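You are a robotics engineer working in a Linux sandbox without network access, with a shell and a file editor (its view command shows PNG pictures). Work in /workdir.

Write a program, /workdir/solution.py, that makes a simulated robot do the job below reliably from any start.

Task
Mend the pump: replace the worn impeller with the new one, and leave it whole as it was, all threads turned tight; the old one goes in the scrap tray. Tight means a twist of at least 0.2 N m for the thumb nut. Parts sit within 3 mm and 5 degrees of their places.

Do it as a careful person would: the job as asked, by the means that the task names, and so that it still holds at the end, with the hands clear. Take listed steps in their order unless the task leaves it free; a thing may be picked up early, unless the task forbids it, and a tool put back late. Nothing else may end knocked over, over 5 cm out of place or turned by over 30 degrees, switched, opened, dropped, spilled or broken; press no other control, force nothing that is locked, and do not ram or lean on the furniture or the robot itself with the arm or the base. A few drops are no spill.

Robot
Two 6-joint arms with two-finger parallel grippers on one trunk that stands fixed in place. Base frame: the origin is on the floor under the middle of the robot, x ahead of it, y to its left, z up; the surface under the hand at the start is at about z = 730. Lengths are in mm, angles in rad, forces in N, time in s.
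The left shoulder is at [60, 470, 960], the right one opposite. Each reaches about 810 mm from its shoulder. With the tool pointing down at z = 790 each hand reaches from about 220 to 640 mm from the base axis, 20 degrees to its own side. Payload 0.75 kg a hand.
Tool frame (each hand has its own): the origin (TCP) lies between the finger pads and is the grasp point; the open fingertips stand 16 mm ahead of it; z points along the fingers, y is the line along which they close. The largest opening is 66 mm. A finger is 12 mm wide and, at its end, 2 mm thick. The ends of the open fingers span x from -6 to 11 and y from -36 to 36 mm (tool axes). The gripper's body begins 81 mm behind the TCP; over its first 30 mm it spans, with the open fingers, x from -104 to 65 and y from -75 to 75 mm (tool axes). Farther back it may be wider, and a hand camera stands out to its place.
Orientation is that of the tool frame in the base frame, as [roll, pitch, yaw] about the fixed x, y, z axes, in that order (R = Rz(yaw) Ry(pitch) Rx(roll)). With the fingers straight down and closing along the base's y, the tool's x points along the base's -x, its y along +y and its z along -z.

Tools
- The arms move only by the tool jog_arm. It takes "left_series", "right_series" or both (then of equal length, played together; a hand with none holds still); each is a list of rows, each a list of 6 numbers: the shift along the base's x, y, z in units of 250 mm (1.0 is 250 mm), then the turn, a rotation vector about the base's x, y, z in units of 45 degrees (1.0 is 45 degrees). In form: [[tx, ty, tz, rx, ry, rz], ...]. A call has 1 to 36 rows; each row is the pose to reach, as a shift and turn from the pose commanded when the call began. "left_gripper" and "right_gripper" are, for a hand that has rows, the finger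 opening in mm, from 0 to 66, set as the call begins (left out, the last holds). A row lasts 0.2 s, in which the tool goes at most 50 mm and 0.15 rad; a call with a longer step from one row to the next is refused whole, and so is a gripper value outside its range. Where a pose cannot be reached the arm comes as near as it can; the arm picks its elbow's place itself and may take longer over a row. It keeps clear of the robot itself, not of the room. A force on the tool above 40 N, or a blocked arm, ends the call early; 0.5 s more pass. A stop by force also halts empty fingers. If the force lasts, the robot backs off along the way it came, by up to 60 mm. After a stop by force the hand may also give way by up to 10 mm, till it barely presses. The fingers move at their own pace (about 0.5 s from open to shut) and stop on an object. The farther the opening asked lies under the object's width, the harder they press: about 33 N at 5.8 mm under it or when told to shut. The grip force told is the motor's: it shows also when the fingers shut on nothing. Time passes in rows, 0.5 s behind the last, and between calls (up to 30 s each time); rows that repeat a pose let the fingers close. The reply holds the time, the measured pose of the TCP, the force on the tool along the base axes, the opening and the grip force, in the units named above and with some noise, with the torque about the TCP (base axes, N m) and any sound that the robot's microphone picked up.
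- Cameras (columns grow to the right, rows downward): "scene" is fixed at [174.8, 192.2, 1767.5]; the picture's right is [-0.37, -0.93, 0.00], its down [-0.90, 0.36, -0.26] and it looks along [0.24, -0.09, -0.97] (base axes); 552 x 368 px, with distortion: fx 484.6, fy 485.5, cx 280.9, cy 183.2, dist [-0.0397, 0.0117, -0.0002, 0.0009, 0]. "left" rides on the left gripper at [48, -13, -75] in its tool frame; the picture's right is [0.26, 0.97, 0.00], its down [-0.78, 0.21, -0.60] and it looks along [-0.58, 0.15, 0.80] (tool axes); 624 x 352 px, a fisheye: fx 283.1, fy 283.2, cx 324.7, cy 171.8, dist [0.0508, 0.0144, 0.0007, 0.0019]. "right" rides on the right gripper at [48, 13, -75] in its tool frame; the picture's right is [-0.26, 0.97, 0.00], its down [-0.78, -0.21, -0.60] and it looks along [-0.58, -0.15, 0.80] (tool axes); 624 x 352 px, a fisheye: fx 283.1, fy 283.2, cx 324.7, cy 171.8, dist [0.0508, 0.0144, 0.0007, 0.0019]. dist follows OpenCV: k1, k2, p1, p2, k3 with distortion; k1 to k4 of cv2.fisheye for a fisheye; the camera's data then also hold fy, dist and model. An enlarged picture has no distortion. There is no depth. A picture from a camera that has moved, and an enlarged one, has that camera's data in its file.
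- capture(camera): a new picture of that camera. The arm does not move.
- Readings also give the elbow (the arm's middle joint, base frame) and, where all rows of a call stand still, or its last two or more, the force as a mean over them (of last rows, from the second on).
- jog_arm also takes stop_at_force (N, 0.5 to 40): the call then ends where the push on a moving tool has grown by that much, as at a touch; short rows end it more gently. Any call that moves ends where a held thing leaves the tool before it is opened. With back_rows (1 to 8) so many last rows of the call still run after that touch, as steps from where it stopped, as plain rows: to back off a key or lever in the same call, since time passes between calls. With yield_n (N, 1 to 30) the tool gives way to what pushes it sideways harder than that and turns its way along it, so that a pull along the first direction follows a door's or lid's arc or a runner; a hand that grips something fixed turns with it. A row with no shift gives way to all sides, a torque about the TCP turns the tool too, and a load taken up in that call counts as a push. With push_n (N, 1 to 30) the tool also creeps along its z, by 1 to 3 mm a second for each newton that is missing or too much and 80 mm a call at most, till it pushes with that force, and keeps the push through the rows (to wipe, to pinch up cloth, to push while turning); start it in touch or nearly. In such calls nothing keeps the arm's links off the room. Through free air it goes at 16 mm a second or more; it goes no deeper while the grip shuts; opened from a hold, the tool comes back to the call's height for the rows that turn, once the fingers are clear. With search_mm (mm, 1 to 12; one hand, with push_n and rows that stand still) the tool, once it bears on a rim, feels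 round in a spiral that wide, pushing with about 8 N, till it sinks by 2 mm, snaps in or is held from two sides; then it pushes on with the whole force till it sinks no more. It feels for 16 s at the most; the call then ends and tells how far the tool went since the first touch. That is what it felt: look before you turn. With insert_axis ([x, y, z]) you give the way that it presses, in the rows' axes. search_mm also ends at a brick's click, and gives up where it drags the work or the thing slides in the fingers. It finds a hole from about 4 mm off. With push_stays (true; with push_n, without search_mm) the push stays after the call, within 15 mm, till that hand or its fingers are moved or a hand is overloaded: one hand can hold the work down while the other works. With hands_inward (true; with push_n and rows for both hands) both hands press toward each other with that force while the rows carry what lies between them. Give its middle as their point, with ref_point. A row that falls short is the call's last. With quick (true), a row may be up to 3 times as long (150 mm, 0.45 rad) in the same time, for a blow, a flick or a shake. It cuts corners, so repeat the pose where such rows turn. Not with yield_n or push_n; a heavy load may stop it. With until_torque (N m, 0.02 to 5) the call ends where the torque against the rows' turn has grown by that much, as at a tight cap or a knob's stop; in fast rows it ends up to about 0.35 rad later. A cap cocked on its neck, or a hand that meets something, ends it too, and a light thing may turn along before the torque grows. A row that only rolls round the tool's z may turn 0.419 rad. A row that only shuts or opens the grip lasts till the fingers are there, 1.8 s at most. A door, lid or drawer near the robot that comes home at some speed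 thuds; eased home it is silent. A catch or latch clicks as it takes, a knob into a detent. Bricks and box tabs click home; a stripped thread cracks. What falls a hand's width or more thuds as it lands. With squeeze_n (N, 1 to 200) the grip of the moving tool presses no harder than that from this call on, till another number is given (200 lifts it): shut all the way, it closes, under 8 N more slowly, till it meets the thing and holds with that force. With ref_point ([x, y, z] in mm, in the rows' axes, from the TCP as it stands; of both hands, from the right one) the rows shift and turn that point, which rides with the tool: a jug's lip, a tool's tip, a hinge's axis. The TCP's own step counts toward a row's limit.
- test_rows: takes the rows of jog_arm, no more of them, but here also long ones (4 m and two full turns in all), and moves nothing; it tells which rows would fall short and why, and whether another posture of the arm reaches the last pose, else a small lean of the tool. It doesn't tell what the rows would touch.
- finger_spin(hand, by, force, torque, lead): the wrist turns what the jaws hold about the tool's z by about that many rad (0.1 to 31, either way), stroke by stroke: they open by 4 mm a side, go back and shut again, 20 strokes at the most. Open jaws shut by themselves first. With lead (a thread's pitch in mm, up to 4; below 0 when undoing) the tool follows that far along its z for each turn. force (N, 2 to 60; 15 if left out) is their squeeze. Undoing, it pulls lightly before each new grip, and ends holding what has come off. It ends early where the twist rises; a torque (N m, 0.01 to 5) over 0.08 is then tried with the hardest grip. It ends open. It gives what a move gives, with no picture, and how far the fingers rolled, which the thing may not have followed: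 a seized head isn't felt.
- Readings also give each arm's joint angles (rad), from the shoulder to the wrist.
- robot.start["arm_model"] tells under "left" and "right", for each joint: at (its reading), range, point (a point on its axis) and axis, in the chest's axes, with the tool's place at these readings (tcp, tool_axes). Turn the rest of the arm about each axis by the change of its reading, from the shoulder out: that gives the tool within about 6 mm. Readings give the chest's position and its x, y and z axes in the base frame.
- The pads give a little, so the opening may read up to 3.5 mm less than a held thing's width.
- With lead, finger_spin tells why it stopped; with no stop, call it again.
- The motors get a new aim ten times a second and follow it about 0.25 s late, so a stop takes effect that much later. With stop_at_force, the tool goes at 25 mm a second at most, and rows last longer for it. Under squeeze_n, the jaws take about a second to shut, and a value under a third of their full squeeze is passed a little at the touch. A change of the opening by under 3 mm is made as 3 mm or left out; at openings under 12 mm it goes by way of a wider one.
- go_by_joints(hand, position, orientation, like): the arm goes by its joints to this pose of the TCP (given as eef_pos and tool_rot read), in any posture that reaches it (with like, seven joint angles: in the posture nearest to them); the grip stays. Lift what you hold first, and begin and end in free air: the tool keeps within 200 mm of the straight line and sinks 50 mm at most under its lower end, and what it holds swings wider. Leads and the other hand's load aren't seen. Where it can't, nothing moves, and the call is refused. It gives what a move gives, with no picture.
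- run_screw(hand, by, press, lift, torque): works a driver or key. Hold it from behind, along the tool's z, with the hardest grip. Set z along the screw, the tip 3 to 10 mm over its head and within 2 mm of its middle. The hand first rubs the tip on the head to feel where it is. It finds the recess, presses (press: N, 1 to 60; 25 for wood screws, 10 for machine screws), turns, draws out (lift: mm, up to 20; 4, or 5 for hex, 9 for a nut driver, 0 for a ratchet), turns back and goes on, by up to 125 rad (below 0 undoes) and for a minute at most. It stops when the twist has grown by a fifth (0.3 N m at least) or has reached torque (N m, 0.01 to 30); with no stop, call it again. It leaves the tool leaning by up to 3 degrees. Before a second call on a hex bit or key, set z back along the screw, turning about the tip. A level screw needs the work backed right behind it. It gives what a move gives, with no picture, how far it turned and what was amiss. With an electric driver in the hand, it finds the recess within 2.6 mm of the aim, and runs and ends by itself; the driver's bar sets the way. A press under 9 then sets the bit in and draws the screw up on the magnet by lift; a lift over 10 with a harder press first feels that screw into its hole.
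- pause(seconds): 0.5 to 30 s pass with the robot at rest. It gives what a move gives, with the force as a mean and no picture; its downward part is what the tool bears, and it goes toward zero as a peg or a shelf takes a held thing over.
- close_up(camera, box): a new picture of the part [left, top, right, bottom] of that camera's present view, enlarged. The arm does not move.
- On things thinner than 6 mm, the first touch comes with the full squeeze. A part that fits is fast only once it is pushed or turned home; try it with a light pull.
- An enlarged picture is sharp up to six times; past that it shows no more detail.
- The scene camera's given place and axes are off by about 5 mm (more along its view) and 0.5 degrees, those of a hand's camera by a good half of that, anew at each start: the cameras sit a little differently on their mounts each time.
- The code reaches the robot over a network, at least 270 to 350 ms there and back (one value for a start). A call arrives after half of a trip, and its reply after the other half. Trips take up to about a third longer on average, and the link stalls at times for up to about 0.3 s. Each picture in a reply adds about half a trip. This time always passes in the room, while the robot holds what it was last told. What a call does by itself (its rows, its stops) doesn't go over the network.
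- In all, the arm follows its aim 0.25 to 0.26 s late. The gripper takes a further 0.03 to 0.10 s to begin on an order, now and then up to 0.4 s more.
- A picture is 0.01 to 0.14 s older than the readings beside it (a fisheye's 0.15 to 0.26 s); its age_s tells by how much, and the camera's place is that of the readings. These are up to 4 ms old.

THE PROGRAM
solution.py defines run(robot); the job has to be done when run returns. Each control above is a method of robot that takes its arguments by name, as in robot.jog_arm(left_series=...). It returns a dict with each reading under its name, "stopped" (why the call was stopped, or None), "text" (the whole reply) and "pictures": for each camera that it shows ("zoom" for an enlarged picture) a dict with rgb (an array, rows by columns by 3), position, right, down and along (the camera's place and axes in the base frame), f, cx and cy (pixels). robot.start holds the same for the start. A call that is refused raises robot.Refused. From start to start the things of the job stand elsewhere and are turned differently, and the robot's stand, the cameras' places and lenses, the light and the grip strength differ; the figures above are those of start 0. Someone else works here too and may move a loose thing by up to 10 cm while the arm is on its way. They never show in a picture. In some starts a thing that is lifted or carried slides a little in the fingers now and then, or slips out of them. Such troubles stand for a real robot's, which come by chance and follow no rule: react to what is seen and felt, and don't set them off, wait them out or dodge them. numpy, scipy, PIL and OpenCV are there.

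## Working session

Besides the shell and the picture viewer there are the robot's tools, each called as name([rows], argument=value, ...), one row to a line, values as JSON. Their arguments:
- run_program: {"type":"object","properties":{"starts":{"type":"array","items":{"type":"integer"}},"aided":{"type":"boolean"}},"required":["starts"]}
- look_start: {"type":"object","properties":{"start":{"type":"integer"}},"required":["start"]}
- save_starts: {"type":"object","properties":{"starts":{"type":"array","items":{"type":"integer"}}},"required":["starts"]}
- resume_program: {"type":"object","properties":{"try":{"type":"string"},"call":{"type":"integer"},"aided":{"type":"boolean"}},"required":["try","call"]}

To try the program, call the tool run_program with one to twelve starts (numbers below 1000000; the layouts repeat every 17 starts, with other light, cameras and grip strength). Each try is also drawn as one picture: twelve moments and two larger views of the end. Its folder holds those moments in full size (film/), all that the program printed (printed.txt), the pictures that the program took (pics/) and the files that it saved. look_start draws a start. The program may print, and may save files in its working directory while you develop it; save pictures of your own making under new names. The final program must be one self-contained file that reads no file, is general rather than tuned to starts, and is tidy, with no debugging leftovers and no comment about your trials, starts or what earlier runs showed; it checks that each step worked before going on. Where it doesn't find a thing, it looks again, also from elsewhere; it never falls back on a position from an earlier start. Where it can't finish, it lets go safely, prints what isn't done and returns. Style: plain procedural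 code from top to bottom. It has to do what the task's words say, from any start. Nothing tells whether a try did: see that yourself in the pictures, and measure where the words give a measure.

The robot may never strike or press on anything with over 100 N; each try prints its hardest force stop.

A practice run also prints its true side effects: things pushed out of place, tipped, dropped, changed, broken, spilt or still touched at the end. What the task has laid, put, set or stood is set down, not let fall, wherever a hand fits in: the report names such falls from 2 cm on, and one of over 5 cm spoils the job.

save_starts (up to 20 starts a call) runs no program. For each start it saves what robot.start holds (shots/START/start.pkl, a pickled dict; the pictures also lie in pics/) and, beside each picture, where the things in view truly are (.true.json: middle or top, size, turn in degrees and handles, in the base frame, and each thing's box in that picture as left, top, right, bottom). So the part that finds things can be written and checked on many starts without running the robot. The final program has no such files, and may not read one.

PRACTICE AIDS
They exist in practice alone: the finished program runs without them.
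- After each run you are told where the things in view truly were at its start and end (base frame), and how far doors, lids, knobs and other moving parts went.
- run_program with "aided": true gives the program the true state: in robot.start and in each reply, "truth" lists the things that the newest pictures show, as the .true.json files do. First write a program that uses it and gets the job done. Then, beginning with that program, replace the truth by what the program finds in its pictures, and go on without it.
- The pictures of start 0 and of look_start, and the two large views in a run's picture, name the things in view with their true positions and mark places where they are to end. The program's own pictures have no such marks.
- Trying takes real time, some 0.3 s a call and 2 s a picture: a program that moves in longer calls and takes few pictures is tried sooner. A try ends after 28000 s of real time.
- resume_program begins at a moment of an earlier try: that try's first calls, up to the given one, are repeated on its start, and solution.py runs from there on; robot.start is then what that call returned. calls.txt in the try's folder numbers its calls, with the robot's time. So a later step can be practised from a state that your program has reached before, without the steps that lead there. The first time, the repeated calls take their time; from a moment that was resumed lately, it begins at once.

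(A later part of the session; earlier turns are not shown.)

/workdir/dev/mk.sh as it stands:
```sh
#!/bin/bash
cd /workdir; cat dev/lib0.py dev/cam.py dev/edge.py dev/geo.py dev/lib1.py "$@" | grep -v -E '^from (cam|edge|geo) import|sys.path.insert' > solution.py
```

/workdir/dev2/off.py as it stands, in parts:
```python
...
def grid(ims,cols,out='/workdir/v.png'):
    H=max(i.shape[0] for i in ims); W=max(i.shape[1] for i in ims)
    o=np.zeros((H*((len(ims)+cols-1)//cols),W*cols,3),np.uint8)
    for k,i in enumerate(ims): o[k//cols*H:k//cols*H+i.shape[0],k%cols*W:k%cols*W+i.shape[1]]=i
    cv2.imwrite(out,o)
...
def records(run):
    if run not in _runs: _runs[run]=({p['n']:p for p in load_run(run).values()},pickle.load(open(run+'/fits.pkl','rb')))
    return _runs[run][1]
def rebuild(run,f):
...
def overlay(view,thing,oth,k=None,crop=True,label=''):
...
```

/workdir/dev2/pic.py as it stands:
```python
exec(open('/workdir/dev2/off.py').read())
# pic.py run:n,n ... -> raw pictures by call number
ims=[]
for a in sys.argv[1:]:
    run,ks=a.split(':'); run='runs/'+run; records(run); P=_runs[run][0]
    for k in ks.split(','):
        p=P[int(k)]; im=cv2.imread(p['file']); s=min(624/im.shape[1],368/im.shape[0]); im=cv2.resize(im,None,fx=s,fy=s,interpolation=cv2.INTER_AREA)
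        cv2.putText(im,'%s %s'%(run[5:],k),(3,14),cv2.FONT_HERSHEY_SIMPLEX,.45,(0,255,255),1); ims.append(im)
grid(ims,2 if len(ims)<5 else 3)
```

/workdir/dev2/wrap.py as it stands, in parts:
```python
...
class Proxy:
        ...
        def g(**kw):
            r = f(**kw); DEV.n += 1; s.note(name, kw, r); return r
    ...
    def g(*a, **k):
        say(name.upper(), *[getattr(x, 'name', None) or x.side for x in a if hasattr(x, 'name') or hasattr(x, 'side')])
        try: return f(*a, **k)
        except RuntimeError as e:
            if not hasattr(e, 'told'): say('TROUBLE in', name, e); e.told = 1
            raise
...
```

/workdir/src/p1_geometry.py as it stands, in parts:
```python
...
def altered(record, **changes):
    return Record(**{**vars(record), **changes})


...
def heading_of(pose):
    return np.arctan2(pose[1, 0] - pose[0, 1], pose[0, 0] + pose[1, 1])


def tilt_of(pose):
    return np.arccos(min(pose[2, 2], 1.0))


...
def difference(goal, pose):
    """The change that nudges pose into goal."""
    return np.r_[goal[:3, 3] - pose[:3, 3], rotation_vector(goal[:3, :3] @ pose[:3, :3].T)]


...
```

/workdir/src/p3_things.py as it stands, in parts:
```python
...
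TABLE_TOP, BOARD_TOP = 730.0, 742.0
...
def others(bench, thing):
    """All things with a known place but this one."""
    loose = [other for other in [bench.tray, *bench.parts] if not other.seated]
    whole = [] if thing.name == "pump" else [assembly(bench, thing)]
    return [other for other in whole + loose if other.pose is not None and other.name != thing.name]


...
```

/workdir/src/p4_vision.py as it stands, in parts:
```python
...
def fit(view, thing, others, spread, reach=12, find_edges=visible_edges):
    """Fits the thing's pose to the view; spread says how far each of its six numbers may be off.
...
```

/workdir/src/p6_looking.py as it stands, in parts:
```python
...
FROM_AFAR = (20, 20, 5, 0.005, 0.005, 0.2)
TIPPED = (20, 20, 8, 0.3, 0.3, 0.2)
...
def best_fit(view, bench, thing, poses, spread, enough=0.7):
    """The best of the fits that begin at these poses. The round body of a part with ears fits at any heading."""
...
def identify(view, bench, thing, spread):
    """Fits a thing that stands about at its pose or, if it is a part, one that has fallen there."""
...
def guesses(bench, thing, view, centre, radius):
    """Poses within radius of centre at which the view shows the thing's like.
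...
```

```bash
cd /workdir; cat src/p8*.py; cat dev2/mk.sh dev2/off.py dev2/sub.py dev2/full.py; ls dev2
```

```text
# ---------------------------------------------------------------- the steps of the job

def survey(bench):
    """Finds the things of the job and calibrates the left arm, which does the fine work."""
    for arm in (bench.right, bench.left):
        anchor(arm)
        rest(arm)
    for thing in (bench.pump, bench.tray, bench.new):
        if thing.pose is None:
            search(bench, thing)
    take_over(bench, bench.left)


def take_off(bench, part, wish):
    """Takes a part off the pump and stands it on the board."""
    if bench.left.held or part.pose[2, 3] > BOARD_TOP + 20:
        park(bench.left, bench, part, wish, [bench.left])


def take_off_nut(bench, nut, wish):
    if not bench.left.held and is_near_seat(bench, nut):
        nut.seated = True
        undo(bench.left, bench, nut)
    take_off(bench, nut, wish)


def scrap(bench):
    """Lays the worn impeller in the middle of the tray."""
    tray, worn = bench.tray, bench.worn
    arm = better_arm(bench, tray)

    def over_tray():
        return hand_pose(tray.pose[:3, 3], bearing(arm, tray.pose[:3, 3]))

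    def in_tray(back=0.0):
        pose = putting_pose(arm, bench, carried(tray.pose, 4 * UP))
        return nudged(pose, [*back * pose[:2, 0], 0, 0, 0, 0])

    make_handy(arm, bench, worn)
    approach(arm, bench, tray, over_tray, 150)
    pick(arm, bench, worn, tray.pose)
    approach(arm, bench, tray, lambda: in_tray(20), 65)
    move(arm, raised(in_tray(), 50))
    set_down(arm, bench, carried(tray.pose, 4 * UP))
    approach(arm, bench, tray, over_tray, 130)
    place = carried(inverse(tray.pose), worn.pose[:3, 3])
    if length(place[:2]) > 25 or place[2] > 9 or tilt_of(worn.pose) > 0.06:
        raise RuntimeError("the worn impeller is not well in the tray")


def install(bench, part):
    """Takes a part from the board and puts it on its seat."""
    arm = bench.left

    def over_seat():
        seat = bench.pump.pose @ part.seat
        heading = bearing(arm, seat[:3, 3]) + best_turn(arm, part, seat)
        return pinch_pose(carried(seat, part.pinch * UP), heading, lean_for(arm, seat, part.heavy))

    if not part.seated:
        make_handy(arm, bench, part)
        if not is_small(part):
            approach(arm, bench, bench.pump, over_seat, 65)
        pick(arm, bench, part, bench.pump.pose @ part.seat)
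        if is_overturned(part):
            raise RuntimeError("the %s has to be stood up first" % part.name)
        arm.heard = ""
        goal = insert(arm, bench)
        if part is bench.cap:
            press_home(arm, goal)
        part.seated = True
        release(arm, min(part.width + 9, 66))
        put_pump(bench, bench.pump.pose)
    else:
        travel(arm, bench, raised(over_seat(), HOVER), 66)
    if not is_on_seat(arm, bench, part):
        part.seated = False
        raise RuntimeError("the %s is not on its seat" % part.name)


def fasten(bench, nut):
    """Puts a thumb nut on its stud and turns it tight."""
    if not nut.seated:
        install(bench, nut)
    tighten(bench.left, bench, nut)
    if not is_on_seat(bench.left, bench, nut):
        raise RuntimeError("the %s is tight but not down" % nut.name)


def recover(bench):
    """Frees the hand after a mishap, and looks for what has fallen or was moved."""
    arm = bench.arm
    if arm.held and not holds(arm, arm.held):
        bench.missing, arm.held = arm.held, None
        bench.missing.pose = upright([*bench.missing.pose[:2, 3], BOARD_TOP], heading_of(bench.missing.pose))
    if not arm.held:
        set_fingers(arm, np.clip(arm.width + 8, NUT_OPEN, 66))
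    if tool_pose(arm)[2, 3] < TRAVEL_HEIGHT - 20:
        move(arm, raised(tool_pose(arm), 20), 5, free=False)
    lift(arm)
    if bench.missing:
        search(bench, bench.missing)
        if bench.missing.pose[2, 3] > BOARD_TOP + 50:
            sight(arm, bench, bench.pump)
        bench.missing = None


def attempt(bench, step, *arguments):
    """Does a step, and after a mishap does it again. Tells whether it got done."""
    for mishaps in range(8):
        try:
            if mishaps:
                recover(bench)
            step(bench, *arguments)
            return True
        except (RuntimeError, bench.robot.Refused) as trouble:
            print("Trouble: %s." % trouble)
    return False


def withdraw(bench):
    """Puts down what is still held and takes both hands away."""
    arm = bench.arm
    if arm.held:
        park(arm, bench, arm.held, HANDOVER, [arm])
    rest(arm)


def run(robot):
    bench = make_bench(robot)
    right_nut, left_nut = bench.nuts
    steps = [("find the pump, the tray and the new impeller", survey),
             ("take off the right thumb nut", take_off_nut, right_nut, (-70, 180)),
             ("take off the left thumb nut", take_off_nut, left_nut, (0, 180)),
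             ("take off the strainer", take_off, bench.strainer, (-80, 305)),
             ("take off the cover", take_off, bench.cover, (50, 305)),
             ("pull off the hub cap", take_off, bench.cap, (70, 180)),
             ("lay the worn impeller in the scrap tray", scrap),
             ("fit the new impeller", install, bench.new),
             ("press on the hub cap", install, bench.cap),
             ("fit the cover", install, bench.cover),
             ("fit the strainer", install, bench.strainer),
             ("tighten the right thumb nut", fasten, right_nut),
             ("tighten the left thumb nut", fasten, left_nut)]
    while steps and attempt(bench, *steps[0][1:]):
        steps.pop(0)
    bench.missing = None
    if not attempt(bench, withdraw):
        print("The hands could not be taken clear.")
    print("Not done: %s." % "; ".join(step[0] for step in steps) if steps else "The pump is mended.")
#!/bin/bash
cd /workdir; cat src/p*.py dev2/wrap.py "$@" > solution.py; python3 -c "import ast;ast.parse(open('/workdir/solution.py').read())"
# offline helpers: load pictures of a run as views
import glob,pickle,json,os,sys
exec(''.join(open(f).read() for f in sorted(glob.glob('/workdir/src/p*.py'))))
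np.set_printoptions(precision=2,suppress=True,linewidth=170)
def load_run(run):
    L=pickle.load(open(run+'/log.pkl','rb'))
    files=sorted(glob.glob(run+'/pics/*.png'),key=lambda f:int(os.path.basename(f).split('_')[0]))
    files=[f for f in files if not os.path.basename(f).startswith('000')]
    P=[l for l in L[1:] if l['r']['pictures']]
    assert len(P)==len(files),(len(P),len(files))
    out={}; w={}
    for l in L:
        for s in('left','right'):
            if s+'_grip_width' in l['r']: w[s]=l['r'][s+'_grip_width']
        l['w']=dict(w)
    for l,f in zip(P,files):
        p=dict(list(l['r']['pictures'].values())[0]); p['file']=f; p['w']=l['w']; p['n']=l['n']; p['camera']=l['kw']['camera']; p['truth']=l['r'].get('truth')
        out[int(os.path.basename(f).split('_')[0])]=p
    return out
def rgb(p):
    p=dict(p); p['rgb']=cv2.imread(p['file'])[:,:,::-1].copy(); return p
def arm_view(arm,p):
    p=rgb(p); arm.width=p['w'][arm.side]
    tool=make_pose(-arm.camera_shift)@given_pose(p)@inverse(arm.given_mount)
    arm.joints=joints_for(arm,tool)
    return hand_view(arm,p)
def rectify(view,centre,half,px=8,tick=5):
    s=np.arange(-half*px,half*px+1)/px
    g=np.stack([*np.meshgrid(-s,-s)[::-1],np.zeros((len(s),)*2)],-1)+centre
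    im=np.clip(255*(np.clip(sample(view.image,project(view,g)),0,255)/255)**0.7,0,255).astype(np.uint8)[:,:,::-1].copy()
    for k in range(-(half//tick)*tick,half+1,tick):
        c=int((k+half)*px); m=int(half*px)
        cv2.line(im,(c,m-4),(c,m+4),(0,0,255) if k%(2*tick)==0 else (255,0,0),1); cv2.line(im,(m-4,c),(m+4,c),(0,0,255) if k%(2*tick)==0 else (255,0,0),1)
    return im
def circ(view,centre,r0,dr=1.2):
    """fit a level circle at centre height: returns centre shift and radius"""
    c=np.array(centre,float); r=r0
    for it in range(3):
        d=np.c_[circle(1,120),np.zeros(120)]; o=np.arange(-dr,dr+1e-6,dr/30)
        pts=c+d[:,None]*(r+o)[None,:,None]
        uv=project(view,pts); pr=sample(view.image,uv); s=length(pr[:,2:]-pr[:,:-2]); k=s.argmax(1); e=o[1:-1][k]; w=np.minimum(s.max(1),np.percentile(s.max(1),60))*in_picture(view,uv[:,30])*(k>0)*(k<len(o)-3)
        w=w*np.isinf(cast(view.hiding,view.pose[:3,3],unit(pts[:,30]-view.pose[:3,3]))[0])
        A=np.c_[d[:,:2],np.ones(120)]; x=np.zeros(3)
        for sc in (1,.5,.25,.12,.12):
            ww=w/(1+((e-A@x)/sc)**2)**2; x=np.linalg.solve(A.T@(A*ww[:,None])+1e-6*np.eye(3),A.T@(ww*e))
        c[:2]+=x[:2]; r+=x[2]
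    return np.r_[c[:2]-np.array(centre)[:2],r,np.mean((np.abs(e-A@x)<.15)&(w>0))]
def grid(ims,cols,out='/workdir/v.png'):
    H=max(i.shape[0] for i in ims); W=max(i.shape[1] for i in ims)
    o=np.zeros((H*((len(ims)+cols-1)//cols),W*cols,3),np.uint8)
    for k,i in enumerate(ims): o[k//cols*H:k//cols*H+i.shape[0],k%cols*W:k%cols*W+i.shape[1]]=i
    cv2.imwrite(out,o)
class _R:
    start=pickle.load(open('/workdir/shots/0/start.pkl','rb'))
_runs={}
def records(run):
    if run not in _runs: _runs[run]=({p['n']:p for p in load_run(run).values()},pickle.load(open(run+'/fits.pkl','rb')))
    return _runs[run][1]
def rebuild(run,f):
    records(run); p=rgb(_runs[run][0][f['n']]); b=make_bench(_R)
    for t in [b.pump,b.tray,*b.parts]:
        t.pose,t.seated,seat=f['state'][t.name]
        if hasattr(t,'seat'): t.seat=seat
    b.ground=make_ground(b.pump.pose); hid=[]
    for T in f['fingers']:
        g=make_fingers(f['widths'][p['camera']=='right']); g.pose=T; hid.append(g)
    v=make_view(p,f['view'],hid); v.camera=p['camera']; v.file=p['file']
    t=assembly(b) if f['name']=='pump' else [t for t in [b.tray,*b.parts] if t.name==f['name']][0]
    return v,b,Record(**{**vars(t),'pose':f['pose']})
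def overlay(view,thing,oth,k=None,crop=True,label=''):
    k=k or (2 if view.grain==1 else 1)
    im=cv2.resize((255*(np.clip(view.image,0,255)/255)**.75).astype(np.uint8),None,fx=k,fy=k,interpolation=cv2.INTER_CUBIC)
    e=visible_edges(view,thing,oth)
    if len(e.points):
        uv=project(view,carried(thing.pose,e.points)); tg,w=match_edges(view,uv,e,2)
        for u,t,n,ww in zip(uv,tg,e.normals,w):
            good=ww>0 and abs((t-u)@n)<view.grain
            cv2.circle(im,tuple(np.round(((u+.5)*k-.5)*16).astype(int).tolist()),24,(0,255,0) if good else (255,0,0),-1,cv2.LINE_AA,4)
        if crop:
            lo=np.maximum(uv.min(0)*k-30,0).astype(int); hi=(uv.max(0)*k+30).astype(int); im=im[lo[1]:hi[1],lo[0]:hi[0]]
            s=460/max(im.shape[:2]); im=cv2.resize(im,None,fx=s,fy=s,interpolation=cv2.INTER_AREA if s<1 else cv2.INTER_CUBIC)
    im=im[:,:,::-1].copy(); cv2.putText(im,label,(3,14),cv2.FONT_HERSHEY_SIMPLEX,.45,(0,255,255),1); return im
def refit(run,f,draw=False,spread=None):
    v,b,t=rebuild(run,f); oth=[b.ground,*others(b,t)]
    r=best_fit(v,b,t,[t.pose],spread or f['spread'])
    r.moved=difference(r.pose,t.pose)*[1,1,1,57.3,57.3,57.3] if hasattr(r,'pose') else np.zeros(6)
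    if draw: r.im=overlay(v,Record(**{**vars(t),'pose':getattr(r,'pose',t.pose)}),oth,label='%s #%d %.2f n%d'%(run[5:],f['k'],r.share,r.count))
    return r
def sub(f,a,b,n=1):
    f='/workdir/src/'+[x for x in __import__('os').listdir('/workdir/src') if x.startswith(f)][0]
    s=open(f).read(); assert s.count(a)>=1,(f,a)
    if n==1: assert s.count(a)==1,(f,a,s.count(a))
    open(f,'w').write(s.replace(a,b))

run = dev_main(run)
aims.py
drop.py
drops.py
full.py
h1.py
hs.py
ins.py
lags.npy
lags.py
lay.py
lg.sh
marg.py
mk.sh
mont.py
nutz.py
off.py
ov.py
pic.py
rise.py
sag.py
sag2.py
shares.py
slips.py
studs.py
sub.py
sum.py
t1.py
t10.py
t11.py
t12.py
t13.py
t14.py
t15.py
t16.py
t2.py
t3.py
t4.py
t5.py
t6.py
t7.py
t8.py
t9.py
t_spot.py
tf.py
tune.py
tw.py
wrap.py
x1.py
x10.py
x11.py
x12.py
x13.py
x14.py
x15.py
x16.py
x17.py
x2.py
x3.py
x4.py
x5.py
x6.py
x7.py
x8.py
x9.py
```

```bash
cd /workdir; cp -r src src_old9; cat dev2/wrap.py | head -120; cat dev2/t_spot.py; cat dev2/tf.py
```

```text
# ================================================================ DEV ONLY
import pickle, time, traceback, os, copy
np.set_printoptions(precision=2, suppress=True, linewidth=170)
LOG, FITS = [], []
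DEV = Record(n=0, t=0, fits=0, draw=False, last=None, bench=None)
D6 = np.array([1, 1, 1, 57.3, 57.3, 57.3])


class Proxy:
    def __init__(s, robot):
        s.r = robot; s.start = robot.start; s.Refused = robot.Refused
        s.note('start', {}, robot.start)
    def note(s, name, kw, r):
        DEV.t = r.get('t', DEV.t); DEV.last = r
        d = {k: v for k, v in r.items() if k not in ('pictures',)}
        d['pictures'] = {c: {k: v for k, v in p.items() if k != 'rgb'} for c, p in r.get('pictures', {}).items()}
        for p in r.get('pictures', {}).values(): p['n'] = DEV.n
        LOG.append(dict(n=DEV.n, name=name, kw=kw, r=d))
        if r.get('stopped'): say('STOP', r['stopped'])
        for line in r.get('text', '').split('\n'):
            if name != 'start' and any(w in line for w in ('sound', 'reach', 'heard', 'slip', 'slid', 'left the')): say('TEXT', line)
    def __getattr__(s, name):
        if name.startswith('__'): raise AttributeError(name)
        f = getattr(s.r, name)
        def g(**kw):
            r = f(**kw); DEV.n += 1; s.note(name, kw, r); return r
        return g


def say(*a):
    with open('dev.txt', 'a') as f: print('[%d %.0fs]' % (DEV.n, DEV.t), *a, file=f)


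def tr(name):
    name = name.split()[-1] if 'impeller' not in name else name
    return [(*t['centre'], t['yaw'], t['tilt']) for t in DEV.last.get('truth', []) if 'centre' in t and t['name'].endswith(name)]


def p6(T):
    return '(%.1f %.1f %.1f | h %.1f tilt %.1f %.1f)' % (*T[:3, 3], np.degrees(heading_of(T) if T[2, 2] > 0 else np.arctan2(-T[1, 0], -T[0, 0])), *np.degrees(T[:2, 2]))


_make_view = make_view
def make_view(picture, *a, **k):
    v = _make_view(picture, *a, **k); v.n = picture.get('n', 0); return v


_fit = fit
def fit(view, thing, others, spread, reach=12, find_edges=visible_edges):
    r = _fit(view, thing, others, spread, reach, find_edges); DEV.fits += 1
    name = getattr(thing, 'name', 'fingers')
    say('  fit', DEV.fits, name, 'share %.2f n %d' % (r.share, r.count), p6(r.pose), 'moved', difference(r.pose, thing.pose) * D6, tr(name) or '')
    b = DEV.bench
    if b is not None and name != 'fingers':
        FITS.append(dict(k=DEV.fits, n=view.n, name=name, pose=thing.pose.copy(), spread=spread, reach=reach, view=view.pose.copy(), result=r, truth=tr(name),
                         fingers=[(f.pose.copy()) for f in view.hiding if f.name == 'fingers'], widths=(b.left.width, b.right.width), held=[a.held and a.held.name for a in (b.left, b.right)],
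                         state={t.name: (None if t.pose is None else t.pose.copy(), t.seated, (np.eye(4) if t.seat is None else t.seat.copy())) for t in [b.pump, b.tray, *b.parts]}))
    return r


def _st(arm): return 'F %s T %s w %.1f %.0f' % (arm.force, arm.torque, arm.width, arm.squeeze)
_move, _settle, _roll, _feel, _setf, _cal, _mb = move, settle, roll, feel_for_hole, set_fingers, calibrate, make_bench
def make_bench(robot):
    DEV.bench = _mb(robot); return DEV.bench
def move(arm, goal, *a, **k):
    r = _move(arm, goal, *a, **k)
    say('    move', arm.side, p6(goal), 'off', -difference(goal, tool_pose(arm)) * D6, _st(arm))
    return r
def settle(arm, goal, *a, **k):
    n = DEV.n; r = _settle(arm, goal, *a, **k)
    say('    settle', DEV.n - n, 'off', -difference(goal, tool_pose(arm)) * D6, 'trim', arm.trim * 1e3)
    return r
def roll(arm, end, opening=None, *a, **k):
    r = _roll(arm, end, opening, *a, **k); say('    roll %.3f at %.3f' % (end, arm.joints[5]), opening, tool_pose(arm)[:3, 3] - DEV.bench.pump.pose[:3, 3], _st(arm)); return r
def feel_for_hole(arm, goal, *a):
    r = _feel(arm, goal, *a); say('    FEEL', a, 'off', -difference(goal, tool_pose(arm)) * D6, _st(arm)); return r
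def set_fingers(arm, opening, *a):
    r = _setf(arm, opening, *a); say('    fingers', opening, _st(arm)); return r
def calibrate(arm, bench):
    _cal(arm, bench); say('calib', arm.side, np.degrees(arm.offsets), arm.shift, difference(arm.mount, arm.given_mount) * D6)


def _traced(name):
    f = globals()[name]
    def g(*a, **k):
        say(name.upper(), *[getattr(x, 'name', None) or x.side for x in a if hasattr(x, 'name') or hasattr(x, 'side')])
        try: return f(*a, **k)
        except RuntimeError as e:
            if not hasattr(e, 'told'): say('TROUBLE in', name, e); e.told = 1
            raise
    globals()[name] = g
for _n in ('pick', 'park', 'scrap', 'insert', 'install', 'undo', 'tighten', 'search', 'set_down', 'check_grasp', 'spot_from_afar', 'spot_from_hand', 'recover', 'is_on_seat', 'press_home', 'pull_tight', 'fasten', 'take_off', 'take_off_nut', 'survey', 'withdraw'):
    if _n in globals(): _traced(_n)


def checkpoint(tag, bench):
    keep = bench.robot
    for a in (bench, bench.left, bench.right): a.robot = None
    pickle.dump((DEV.n, bench), open('state_%s.pkl' % tag, 'wb'))
    for a in (bench, bench.left, bench.right): a.robot = keep
    say('CHECKPOINT', tag, 'call', DEV.n)


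_attempt = attempt
def attempt(bench, step, *a):
    DEV.step = getattr(DEV, 'step', -1) + 1
    checkpoint('%02d' % DEV.step, bench)
    return _attempt(bench, step, *a)


def restore(path, robot):
    DEV.n, bench = pickle.load(open(path, 'rb'))
    for a in (bench, bench.left, bench.right): a.robot = robot
    DEV.bench = bench
    return bench


def dev_main(main):
exec(open('/workdir/dev2/off.py').read())
import time
for run in sorted(glob.glob('/workdir/runs/041_*')):
    out=[]
    for st,name in (('02','nut0'),('06','cap'),('08','cap'),('11','nut0')):
        try: n,b=pickle.load(open(run+'/state_%s.pkl'%st,'rb'))
        except Exception as e: out.append('-'); continue
        fresh=make_bench(_R)
        part=b.cap if name=='cap' else b.nuts[0]
        part.pose=part.pose@make_pose([0,0,16],rotation([np.pi,0,0]))
        t=time.time(); s=free_spot(b,part,carried(inverse(b.pump.pose),part.pose[:3,3])[:2],[b.left]); t=time.time()-t
        pts=obstacles(b,part)
        c=[clearance(turning_pose(b.left,s+10*UP,l),part,pts) for l in(-MOST_LEAN,MOST_LEAN)]
        out.append('%s %s c%.0f,%.0f %.1fs'%(name,np.round(s[:2]-b.pump.pose[:2,3]),*c,t))
    print(run[-8:],np.round(b.pump.pose[:2,3]),*out,sep=' | ')
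import pickle,glob,sys,numpy as np,collections
exec(open('/workdir/dev2/off.py').read())
D=collections.defaultdict(list)
for run in sorted(sum([glob.glob('/workdir/runs/%s_*'%a) for a in sys.argv[1:]],[])):
    F=pickle.load(open(run+'/fits.pkl','rb')); best={}
    for f in F:
        r=f['result']
        if f['name'] in('pump','scrap tray') or any(f['held']) or r.count<=25 or r.share<(0.75 if 'cap' in f['name'] else 0.5): continue
        k=(f['n'],f['name'],tuple(np.round(f['pose'][:2,3]/40)))
        if k not in best or r.share>best[k]['result'].share: best[k]=f
    for f in best.values():
        r=f['result']; pump=f['state']['pump'][0]
        if not f['truth']: d=99
        else: d=min(np.hypot(*(r.pose[:2,3]-t[:2])) for t in f['truth'])
        name=f['name'].replace('left ','').replace('right ','')
        D[name,'hi' if r.pose[2,3]>800 else 'lo',d<26].append((round(r.share,2),int(r.count),run[-3:]+':%d'%f['k']))
for k in sorted(D):
    v=D[k]; s=np.array([x[0] for x in v]); n=np.array([x[1] for x in v])
    print(k,len(v),'share',np.percentile(s,[0,10,50,100]),'n',np.percentile(n,[0,10,50,100]), sorted(v,key=lambda x:x[1])[:4] if k[2] else sorted(v,key=lambda x:-x[0])[:6])
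```

```bash
cd /workdir; cat > dev2/t_gl.py <<'EOF'
exec(open('/workdir/dev2/off.py').read())
run='runs/049_start171'
F=records(run)
for f in F:
    if f['name']=='new impeller' and f['result'].share>0.25: print(f['k'],f['n'],round(f['result'].share,2),f['result'].count,np.round(f['result'].pose[:3,3],1),round(tilt_of(f['result'].pose),2),f['truth'])
f=[f for f in F if f['k']==122][0]
v,b,t=rebuild(run,f); oth=[b.ground,*others(b,t)]
r=fit(v,t,oth,f['spread']); print(r.share,r.count)
r2=fit(v,altered(t,pose=r.pose,shiny=True),oth,TIPPED,0); print(r2.share,r2.count,difference(r2.pose,r.pose))
grid([overlay(v,altered(t,pose=r.pose),oth),overlay(v,altered(t,pose=r2.pose,shiny=True),oth)],2)
EOF
python3 dev2/t_gl.py | tail -50; grep -n "TROUBLE\|DROP" runs/049_start166/dev.txt | head -20
```

```text
279 367 0.36 31 [423.2 120.3 820.3] 0.11 [(384.0, -47.0, 767.0, 157.0, 23)]
280 367 0.41 32 [432.8 114.2 818.8] 0.11 [(384.0, -47.0, 767.0, 157.0, 23)]
281 367 0.38 34 [431.8 112.6 821.1] 0.1 [(384.0, -47.0, 767.0, 157.0, 23)]
283 367 0.42 34 [422.8 118.2 819.7] 0.14 [(384.0, -47.0, 767.0, 157.0, 23)]
287 367 0.27 30 [427.5 148.1 825.7] 0.45 [(384.0, -47.0, 767.0, 157.0, 23)]
288 367 0.25 29 [431.1 143.7 826.8] 0.63 [(384.0, -47.0, 767.0, 157.0, 23)]
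289 367 0.3 25 [431.3 108.  817.4] 0.54 [(384.0, -47.0, 767.0, 157.0, 23)]
290 367 0.32 38 [384.8 -64.2 741.4] 0.0 [(384.0, -47.0, 767.0, 157.0, 23)]
291 367 0.29 43 [385.2 -66.7 745. ] 0.06 [(384.0, -47.0, 767.0, 157.0, 23)]
292 367 0.27 27 [383.6 -69.9 743.3] 0.36 [(384.0, -47.0, 767.0, 157.0, 23)]
293 367 0.34 46 [383.6 -66.2 744.4] 0.13 [(384.0, -47.0, 767.0, 157.0, 23)]
294 367 0.59 89 [385.2 -61.8 747.5] 0.43 [(384.0, -47.0, 767.0, 157.0, 23)]
295 367 0.56 83 [385.  -61.4 747.4] 0.42 [(384.0, -47.0, 767.0, 157.0, 23)]
296 367 0.31 51 [383.9 -58.3 744.2] 1.14 [(384.0, -47.0, 767.0, 157.0, 23)]
297 367 0.26 39 [381.4 -65.8 744.3] 0.51 [(384.0, -47.0, 767.0, 157.0, 23)]
298 367 0.53 80 [382.9 -61.3 747.6] 0.4 [(384.0, -47.0, 767.0, 157.0, 23)]
299 367 0.59 90 [385.  -61.9 747.7] 0.44 [(384.0, -47.0, 767.0, 157.0, 23)]
300 367 0.62 93 [384.8 -61.7 748.2] 0.42 [(384.0, -47.0, 767.0, 157.0, 23)]
301 367 0.31 32 [383.7 -69.1 742.5] 0.39 [(384.0, -47.0, 767.0, 157.0, 23)]
302 370 0.35 50 [382.  -63.  757.3] 0.38 [(384.0, -47.0, 767.0, 157.0, 23)]
306 370 0.34 49 [382.  -63.  757.2] 0.38 [(384.0, -47.0, 767.0, 157.0, 23)]
311 370 0.3 45 [382.2 -64.2 755.9] 0.41 [(384.0, -47.0, 767.0, 157.0, 23)]
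312 370 0.37 48 [382.  -63.1 755.8] 0.6 [(384.0, -47.0, 767.0, 157.0, 23)]
314 375 0.31 26 [432.7 112.6 819.5] 0.0 [(384.0, -47.0, 767.0, 157.0, 23)]
315 375 0.35 29 [432.2 112.9 819.7] 0.09 [(384.0, -47.0, 767.0, 157.0, 23)]
316 375 0.39 32 [432.1 113.3 819.7] 0.11 [(384.0, -47.0, 767.0, 157.0, 23)]
317 375 0.42 33 [433.7 117.4 820.3] 0.1 [(384.0, -47.0, 767.0, 157.0, 23)]
318 375 0.34 40 [431.1 151.6 824.4] 0.3 [(384.0, -47.0, 767.0, 157.0, 23)]
319 375 0.31 26 [423.4 119.5 819.3] 0.11 [(384.0, -47.0, 767.0, 157.0, 23)]
323 375 0.26 30 [427.5 147.6 825.7] 0.46 [(384.0, -47.0, 767.0, 157.0, 23)]
325 375 0.3 24 [428.  108.9 817.6] 0.42 [(384.0, -47.0, 767.0, 157.0, 23)]
326 375 0.29 38 [384.  -64.8 742.2] 0.0 [(384.0, -47.0, 767.0, 157.0, 23)]
328 375 0.3 36 [383.2 -70.5 744.3] 0.33 [(384.0, -47.0, 767.0, 157.0, 23)]
330 375 0.58 87 [384.3 -62.  749.3] 0.41 [(384.0, -47.0, 767.0, 157.0, 23)]
331 375 0.53 81 [384.5 -61.4 748.2] 0.4 [(384.0, -47.0, 767.0, 157.0, 23)]
332 375 0.32 48 [379.3 -67.1 741.7] 0.51 [(384.0, -47.0, 767.0, 157.0, 23)]
333 375 0.28 42 [381.9 -65.8 741.4] 0.53 [(384.0, -47.0, 767.0, 157.0, 23)]
334 375 0.49 75 [383.5 -60.6 746.2] 0.38 [(384.0, -47.0, 767.0, 157.0, 23)]
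335 375 0.5 78 [385.  -62.2 747.9] 0.45 [(384.0, -47.0, 767.0, 157.0, 23)]
336 375 0.44 61 [388.2 -63.7 741. ] 0.45 [(384.0, -47.0, 767.0, 157.0, 23)]
337 375 0.29 31 [383.7 -69.7 742.9] 0.38 [(384.0, -47.0, 767.0, 157.0, 23)]
338 378 0.34 51 [382.  -64.5 755.8] 0.4 [(384.0, -47.0, 767.0, 157.0, 23)]
339 378 0.27 37 [381.8 -56.  755.8] 0.03 [(384.0, -47.0, 767.0, 157.0, 23)]
341 378 0.32 48 [385.8 -67.4 756.9] 0.31 [(384.0, -47.0, 767.0, 157.0, 23)]
342 378 0.33 46 [381.9 -63.8 756.5] 0.39 [(384.0, -47.0, 767.0, 157.0, 23)]
343 378 0.27 37 [385.4 -58.9 754.1] 0.22 [(384.0, -47.0, 767.0, 157.0, 23)]
347 378 0.34 52 [382.  -64.4 755.9] 0.4 [(384.0, -47.0, 767.0, 157.0, 23)]
348 378 0.37 49 [381.5 -62.9 756.5] 0.59 [(384.0, -47.0, 767.0, 157.0, 23)]
0.3333333333333333 46
0.8333333333333334 160 [ 0.09  0.09 -0.11 -0.01  0.01  0.  ]
74:[62 163s] DROP right thumb nut row 39 from (-67.3 179.1 29.4 | h 42.5 tilt -0.1 0.0)
75:[64 166s] TROUBLE in park the right thumb nut slipped out of the fingers
160:[117 294s] DROP left thumb nut row 18 from (0.9 169.7 157.3 | h 22.6 tilt -0.4 -0.1)
162:[119 297s] TROUBLE in park the left thumb nut slipped out of the fingers
211:[132 319s] DROP strainer row 8 from (-1.3 1.2 132.7 | h 0.0 tilt 0.3 -0.3)
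212:[134 322s] TROUBLE in pick the strainer slipped out of the fingers
266:[171 395s] DROP cover row 19 from (22.8 135.4 152.7 | h 0.1 tilt 0.2 0.0)
267:[173 397s] TROUBLE in park the cover slipped out of the fingers
453:[197 453s] TROUBLE in set_down the hub cap is not where it was
609:[276 608s] DROP new impeller row 32 from (-131.6 -118.8 124.8 | h 55.4 tilt -0.3 -0.4)
611:[278 611s] TROUBLE in park the new impeller slipped out of the fingers
722:[339 729s] TROUBLE in set_down the hub cap is not where it was
782:[373 799s] TROUBLE in pick the cover is not where it was
1326:[498 1111s] DROP right thumb nut row 0 from (-76.7 171.1 134.1 | h 63.9 tilt 24.8 45.0)
1330:[500 1117s] TROUBLE in insert the right thumb nut slipped out of the fingers
1506:[617 1393s] DROP left thumb nut row 19 from (0.1 126.2 155.5 | h -5.4 tilt 0.2 -0.0)
1508:[619 1395s] TROUBLE in insert the left thumb nut slipped out of the fingers
```

View /workdir/v.png

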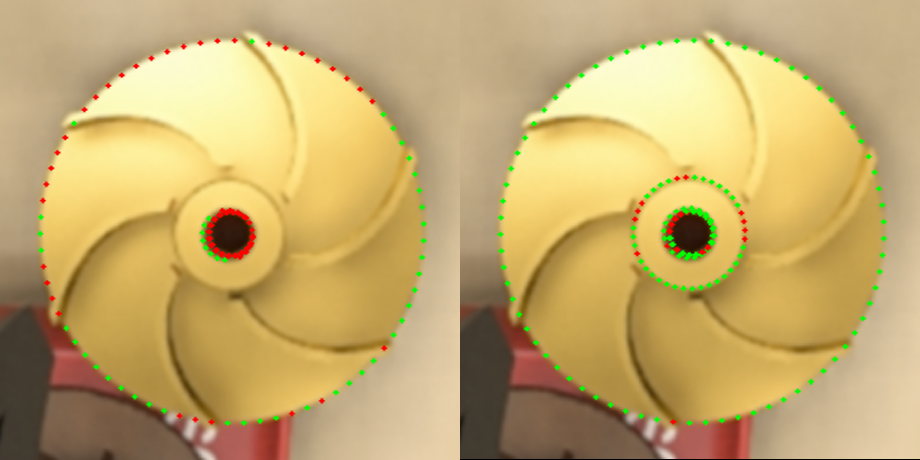

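```bash
cd /workdir; cat > dev2/t_gl2.py <<'EOF'
exec(open('/workdir/dev2/off.py').read())
from multiprocessing import Pool
def job(run):
    out=[]; seen=set()
    for f in records(run):
        if f['name'] not in('new impeller','worn impeller','cover','strainer') or any(f['held']): continue
        k=(f['n'],f['name'],tuple(np.round(f['pose'][:2,3]/40)))
        if k in seen: continue
        seen.add(k)
        v,b,t=rebuild(run,f)
        if t.seated: continue
        r=best_fit(v,b,altered(t,shiny=True),[t.pose],TIPPED)
        d=min([np.hypot(*(r.pose[:2,3]-x[:2])) for x in f['truth']] or [99])
        out.append((f['name'],d<26,round(r.share,2),int(r.count),round(f['result'].share,2),run[-3:]+':%d'%f['k']))
    return out
if __name__=='__main__':
    R=sum(Pool(os.cpu_count()).map(job,sorted(glob.glob('runs/049_*'))),[])
    for n in('new impeller','worn impeller','cover','strainer'):
        for ok in(True,False):
            v=sorted([x[2:] for x in R if x[0]==n and x[1]==ok],reverse=True)
            print(n,ok,len(v),np.percentile([x[0] for x in v],[0,10,50,100]) if v else '',v[:5] if not ok else [x for x in v if x[2]<0.5][:8])
EOF
nproc; time python3 dev2/t_gl2.py; sed -n 266,460p runs/049_start166/dev.txt | grep -v "fit " | cut -c1-150 | head -30
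```

```text
2
new impeller True 74 [0.51 0.54 0.84 0.95] [(np.float64(0.86), 170, np.float64(0.47), '173:138'), (np.float64(0.78), 145, np.float64(0.45), '172:79'), (np.float64(0.69), 111, np.float64(0.33), '171:194'), (np.float64(0.65), 102, np.float64(0.33), '171:266'), (np.float64(0.65), 102, np.float64(0.33), '171:158'), (np.float64(0.64), 105, np.float64(0.35), '171:302'), (np.float64(0.62), 124, np.float64(0.35), '173:3'), (np.float64(0.61), 92, np.float64(0.32), '171:290')]
new impeller False 15 [0.   0.23 0.51 0.6 ] [(np.float64(0.6), 75, np.float64(0.23), '166:318'), (np.float64(0.58), 42, np.float64(0.06), '170:333'), (np.float64(0.57), 69, np.float64(0.26), '171:278'), (np.float64(0.56), 65, np.float64(0.31), '171:134'), (np.float64(0.54), 32, np.float64(0.26), '172:88')]
worn impeller True 107 [0.36 0.42 0.57 0.97] [(np.float64(0.65), 108, np.float64(0.43), '170:314'), (np.float64(0.64), 84, np.float64(0.27), '170:104'), (np.float64(0.62), 75, np.float64(0.27), '168:1381'), (np.float64(0.59), 70, np.float64(0.26), '168:688'), (np.float64(0.58), 95, np.float64(0.29), '175:1082'), (np.float64(0.57), 121, np.float64(0.21), '175:805'), (np.float64(0.57), 113, np.float64(0.28), '168:891'), (np.float64(0.55), 118, np.float64(0.23), '175:430')]
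worn impeller False 148 [0.   0.29 0.45 1.  ] [(np.float64(1.0), 26, np.float64(0.34), '175:235'), (np.float64(1.0), 25, np.float64(0.0), '168:880'), (np.float64(1.0), 25, np.float64(0.0), '168:544'), (np.float64(0.92), 172, np.float64(0.45), '175:1118'), (np.float64(0.9), 142, np.float64(0.35), '170:249')]
cover True 48 [0.32 0.48 0.78 0.83] [(np.float64(0.6), 185, np.float64(0.45), '173:645'), (np.float64(0.58), 203, np.float64(0.33), '173:535'), (np.float64(0.58), 202, np.float64(0.35), '173:425'), (np.float64(0.52), 150, np.float64(0.41), '173:315'), (np.float64(0.49), 132, np.float64(0.39), '166:792'), (np.float64(0.49), 121, np.float64(0.36), '173:460'), (np.float64(0.47), 153, np.float64(0.4), '164:217'), (np.float64(0.46), 126, np.float64(0.41), '166:788')]
cover False 329 [0.   0.1  0.2  0.81] [(np.float64(0.81), 50, np.float64(0.38), '173:2244'), (np.float64(0.79), 11, 0.0, '173:569'), (np.float64(0.75), 124, np.float64(0.4), '173:1604'), (np.float64(0.7), 119, np.float64(0.39), '173:2211'), (np.float64(0.7), 111, np.float64(0.41), '173:1290')]
strainer True 42 [0.45 0.52 0.86 0.97] [(np.float64(0.6), 186, np.float64(0.28), '172:804'), (np.float64(0.6), 175, np.float64(0.27), '172:3175'), (np.float64(0.58), 195, np.float64(0.31), '172:3299'), (np.float64(0.55), 185, np.float64(0.27), '172:2642'), (np.float64(0.55), 178, np.float64(0.3), '172:3364'), (np.float64(0.54), 183, np.float64(0.28), '172:1349'), (np.float64(0.54), 168, np.float64(0.27), '172:812'), (np.float64(0.54), 168, np.float64(0.24), '172:2650')]
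strainer False 207 [0.   0.11 0.41 0.84] [(np.float64(0.84), 21, np.float64(0.21), '172:852'), (np.float64(0.74), 92, np.float64(0.66), '172:315'), (np.float64(0.74), 20, np.float64(0.21), '172:1399'), (np.float64(0.68), 67, np.float64(0.3), '172:2765'), (np.float64(0.68), 15, np.float64(0.22), '172:2690')]
[171 395s] DROP cover row 19 from (22.8 135.4 152.7 | h 0.1 tilt 0.2 0.0)
[173 397s] TROUBLE in park the cover slipped out of the fingers
[173 397s] RECOVER
[174 399s]     fingers 56.5 F [ 6.4 -2.2  0. ] T [-0.02  0.1   0.04] w 56.2 0
[174 399s] SEARCH cover
[174 399s] SPOT_FROM_HAND left cover
[175 401s]     move left (422.4 332.3 964.0 | h -21.0 tilt 0.0 0.0) off [ 0.38 -1.08  0.7  -0.14 -0.03 -0.12] F [ 2.4 -1.   0.4] T [ 0.02 -0.09  0.  ]
[176 401s] SPOT_FROM_HAND left cover
[177 411s]     move left (430.1 275.3 964.0 | h 36.3 tilt 0.0 0.0) off [-2.45  1.07 -0.48  0.34  0.42 -0.04] F [-0.6  0.7 -1. ] T [0.03 0.02 0.  ] w 6
[178 411s] FOUND cover (584.6 445.0 741.4 | h 169.6 tilt 48.4 -0.4) tilt 58 [(458.0, 271.0, 765.0, -98.0, 12)]
[178 411s] TAKE_OFF cover
[178 411s] CHECKPOINT 05 call 178
[178 411s] TAKE_OFF hub cap
[178 411s] PARK left hub cap
[178 411s] PICK left hub cap
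[179 421s]     move left (443.0 120.5 963.1 | h -43.6 tilt 0.0 0.0) off [-0.88  1.46 -1.41  0.27  0.18 -0.03] F [-0.4  0.  -0.1] T [0.03 0.11 0.06] w 
[180 424s]     move left (443.0 120.5 902.8 | h -43.6 tilt 0.0 0.0) off [ 0.48 -1.19  0.69 -0.18 -0.1  -0.09] F [ 1.7 -1.9 -0.5] T [-0.05 -0.04 -0.01]
[182 426s]     move left (442.6 120.3 877.4 | h -43.7 tilt 0.0 0.0) off [ 0.64 -0.91  0.48 -0.18 -0.18 -0.07] F [-2.6  1.6 -0.6] T [-0.06 -0.11 -0.03]
[183 428s]     move left (442.6 120.3 861.4 | h -43.7 tilt 0.0 0.0) off [ 0.22  0.25  0.13 -0.19  0.07  0.03] F [-2.5  2.4 -1.7] T [-0.07 -0.1   0.02]
[183 428s]     settle 0 off [ 0.22  0.25  0.13 -0.19  0.07  0.03] trim [-0.32 -0.83  4.1   0.23 -2.38  0.86]
[184 430s]     fingers 0 F [-3.3  2.2 -1.2] T [-0.15 -0.06  0.02] w 17.0 33
[185 432s] TEXT heard: pop
[185 432s]     move left (442.3 120.3 884.4 | h -43.7 tilt -0.1 0.0) off [-0.68  0.74 -2.41  0.25  0.16  0.02] F [-0.5  1.4 -1. ] T [ 0.01 -0.07 -0.01
[186 434s]     move left (441.7 121.1 924.0 | h -43.7 tilt -0.3 0.3) off [-1.38  1.15 -5.02  0.32  0.33 -0.08] F [ 6.7 -6.2  0.3] T [ 0.08  0.09 -0.02
[187 437s]     move left (516.6 299.8 924.0 | h -9.1 tilt -0.1 -0.1) off [-2.87  0.01 -0.82  0.05  0.28 -0.09] F [-0.6 -1.3 -0.8] T [-0.01  0.13  0.  
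[188 439s]     move left (516.6 299.8 791.4 | h -9.1 tilt -0.1 -0.1) off [ 2.38  0.61 -1.41  0.03 -0.17 -0.19] F [ 5.1 -1.6 -1.2] T [ 0.03  0.17 -0.01
[188 439s] SET_DOWN left
[188 439s] CHECK_GRASP left
[190 442s]     move left (516.5 299.5 788.1 | h -9.1 tilt -0.4 -0.0) off [-0.34  0.67  1.25  0.16  0.12  0.27] F [-1.6  1.1 -0.7] T [0.01 0.07 0.02] w
[191 444s]     move left (516.5 299.5 777.1 | h -9.1 tilt -0.4 -0.0) off [-0.65 -0.3  -0.81 -0.12  0.35  0.2 ] F [ 0.4  0.1 -0.9] T [ 0.05  0.1  -0.01
real	5m48.647s
user	8m18.011s
sys	0m0.671s
```

```bash
cd /workdir; cat > dev2/t_166.py <<'EOF'
exec(open('/workdir/dev2/off.py').read())
run='runs/049_start166'
F=records(run)
for n in (176,178):
    f=[f for f in F if f['n']==n][0]
    v,b,t=rebuild(run,f)
    print(n,f['truth'],[ (round(g['result'].share,2),np.round(g['pose'][:3,3])) for g in F if g['n']==n][::12])
    place=b.cover.pose[:2,3]; print('place',place)
    for label,drop in(('mask',False),('nomask',True)):
        keep=[x.pose for x in b.nuts]
        if drop:
            for x in b.nuts: x.pose=None
        G=list(guesses(b,b.cover,v,np.r_[place,BOARD_TOP],150))
        for x,p in zip(b.nuts,keep): x.pose=p
        for p in G:
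            r=identify(v,b,altered(b.cover,pose=p),FROM_AFAR)
            print(label,np.round(p[:3,3]),round(heading_of(p),2),'->',round(r.share,2),r.count,np.round(r.pose[:3,3]),round(tilt_of(r.pose),2))
EOF
time python3 dev2/t_166.py; python3 dev2/pic.py 049_start166:176,178
```

```text
176 [(458.0, 271.0, 765.0, -98.0, 12)] [(0.0, array([443., 120., 840.])), (0.0, array([443., 119., 840.])), (np.float64(0.0), array([588., 444., 743.])), (np.float64(0.12), array([569., 438., 742.])), (np.float64(0.04), array([597., 442., 742.]))]
place [478.44 310.76]
mask [588. 442. 742.] 2.88 -> 0.25 15 [596. 441. 743.] 0.68
mask [570. 438. 742.] 0.0 -> 0.24 15 [593. 437. 745.] 0.64
mask [597. 442. 742.] 1.83 -> 0.24 7 [604. 432. 743.] 0.74
nomask [588. 442. 742.] 2.88 -> 0.25 15 [596. 441. 743.] 0.68
nomask [570. 438. 742.] 0.0 -> 0.24 15 [593. 437. 745.] 0.64
nomask [597. 442. 742.] 1.83 -> 0.24 7 [604. 432. 743.] 0.74
178 [(458.0, 271.0, 765.0, -98.0, 12)] [(0.0, array([443., 120., 840.])), (0.0, array([443., 119., 840.])), (np.float64(0.05), array([601., 444., 743.])), (np.float64(0.29), array([600., 442., 742.])), (np.float64(0.01), array([601., 442., 742.])), (np.float64(0.59), array([585., 445., 741.]))]
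place [478.44 310.76]
mask [601. 442. 742.] 0.26 -> 0.29 29 [585. 442. 741.] 1.0
mask [601. 442. 742.] 2.36 -> 0.29 37 [585. 437. 740.] 1.0
mask [601. 442. 742.] 2.88 -> 0.59 91 [585. 445. 741.] 1.01
nomask [601. 442. 742.] 0.26 -> 0.29 29 [585. 442. 741.] 1.0
nomask [601. 442. 742.] 2.36 -> 0.29 37 [585. 437. 740.] 1.0
nomask [601. 442. 742.] 2.88 -> 0.59 91 [585. 445. 741.] 1.01
real	0m18.337s
user	0m18.269s
sys	0m0.139s
```

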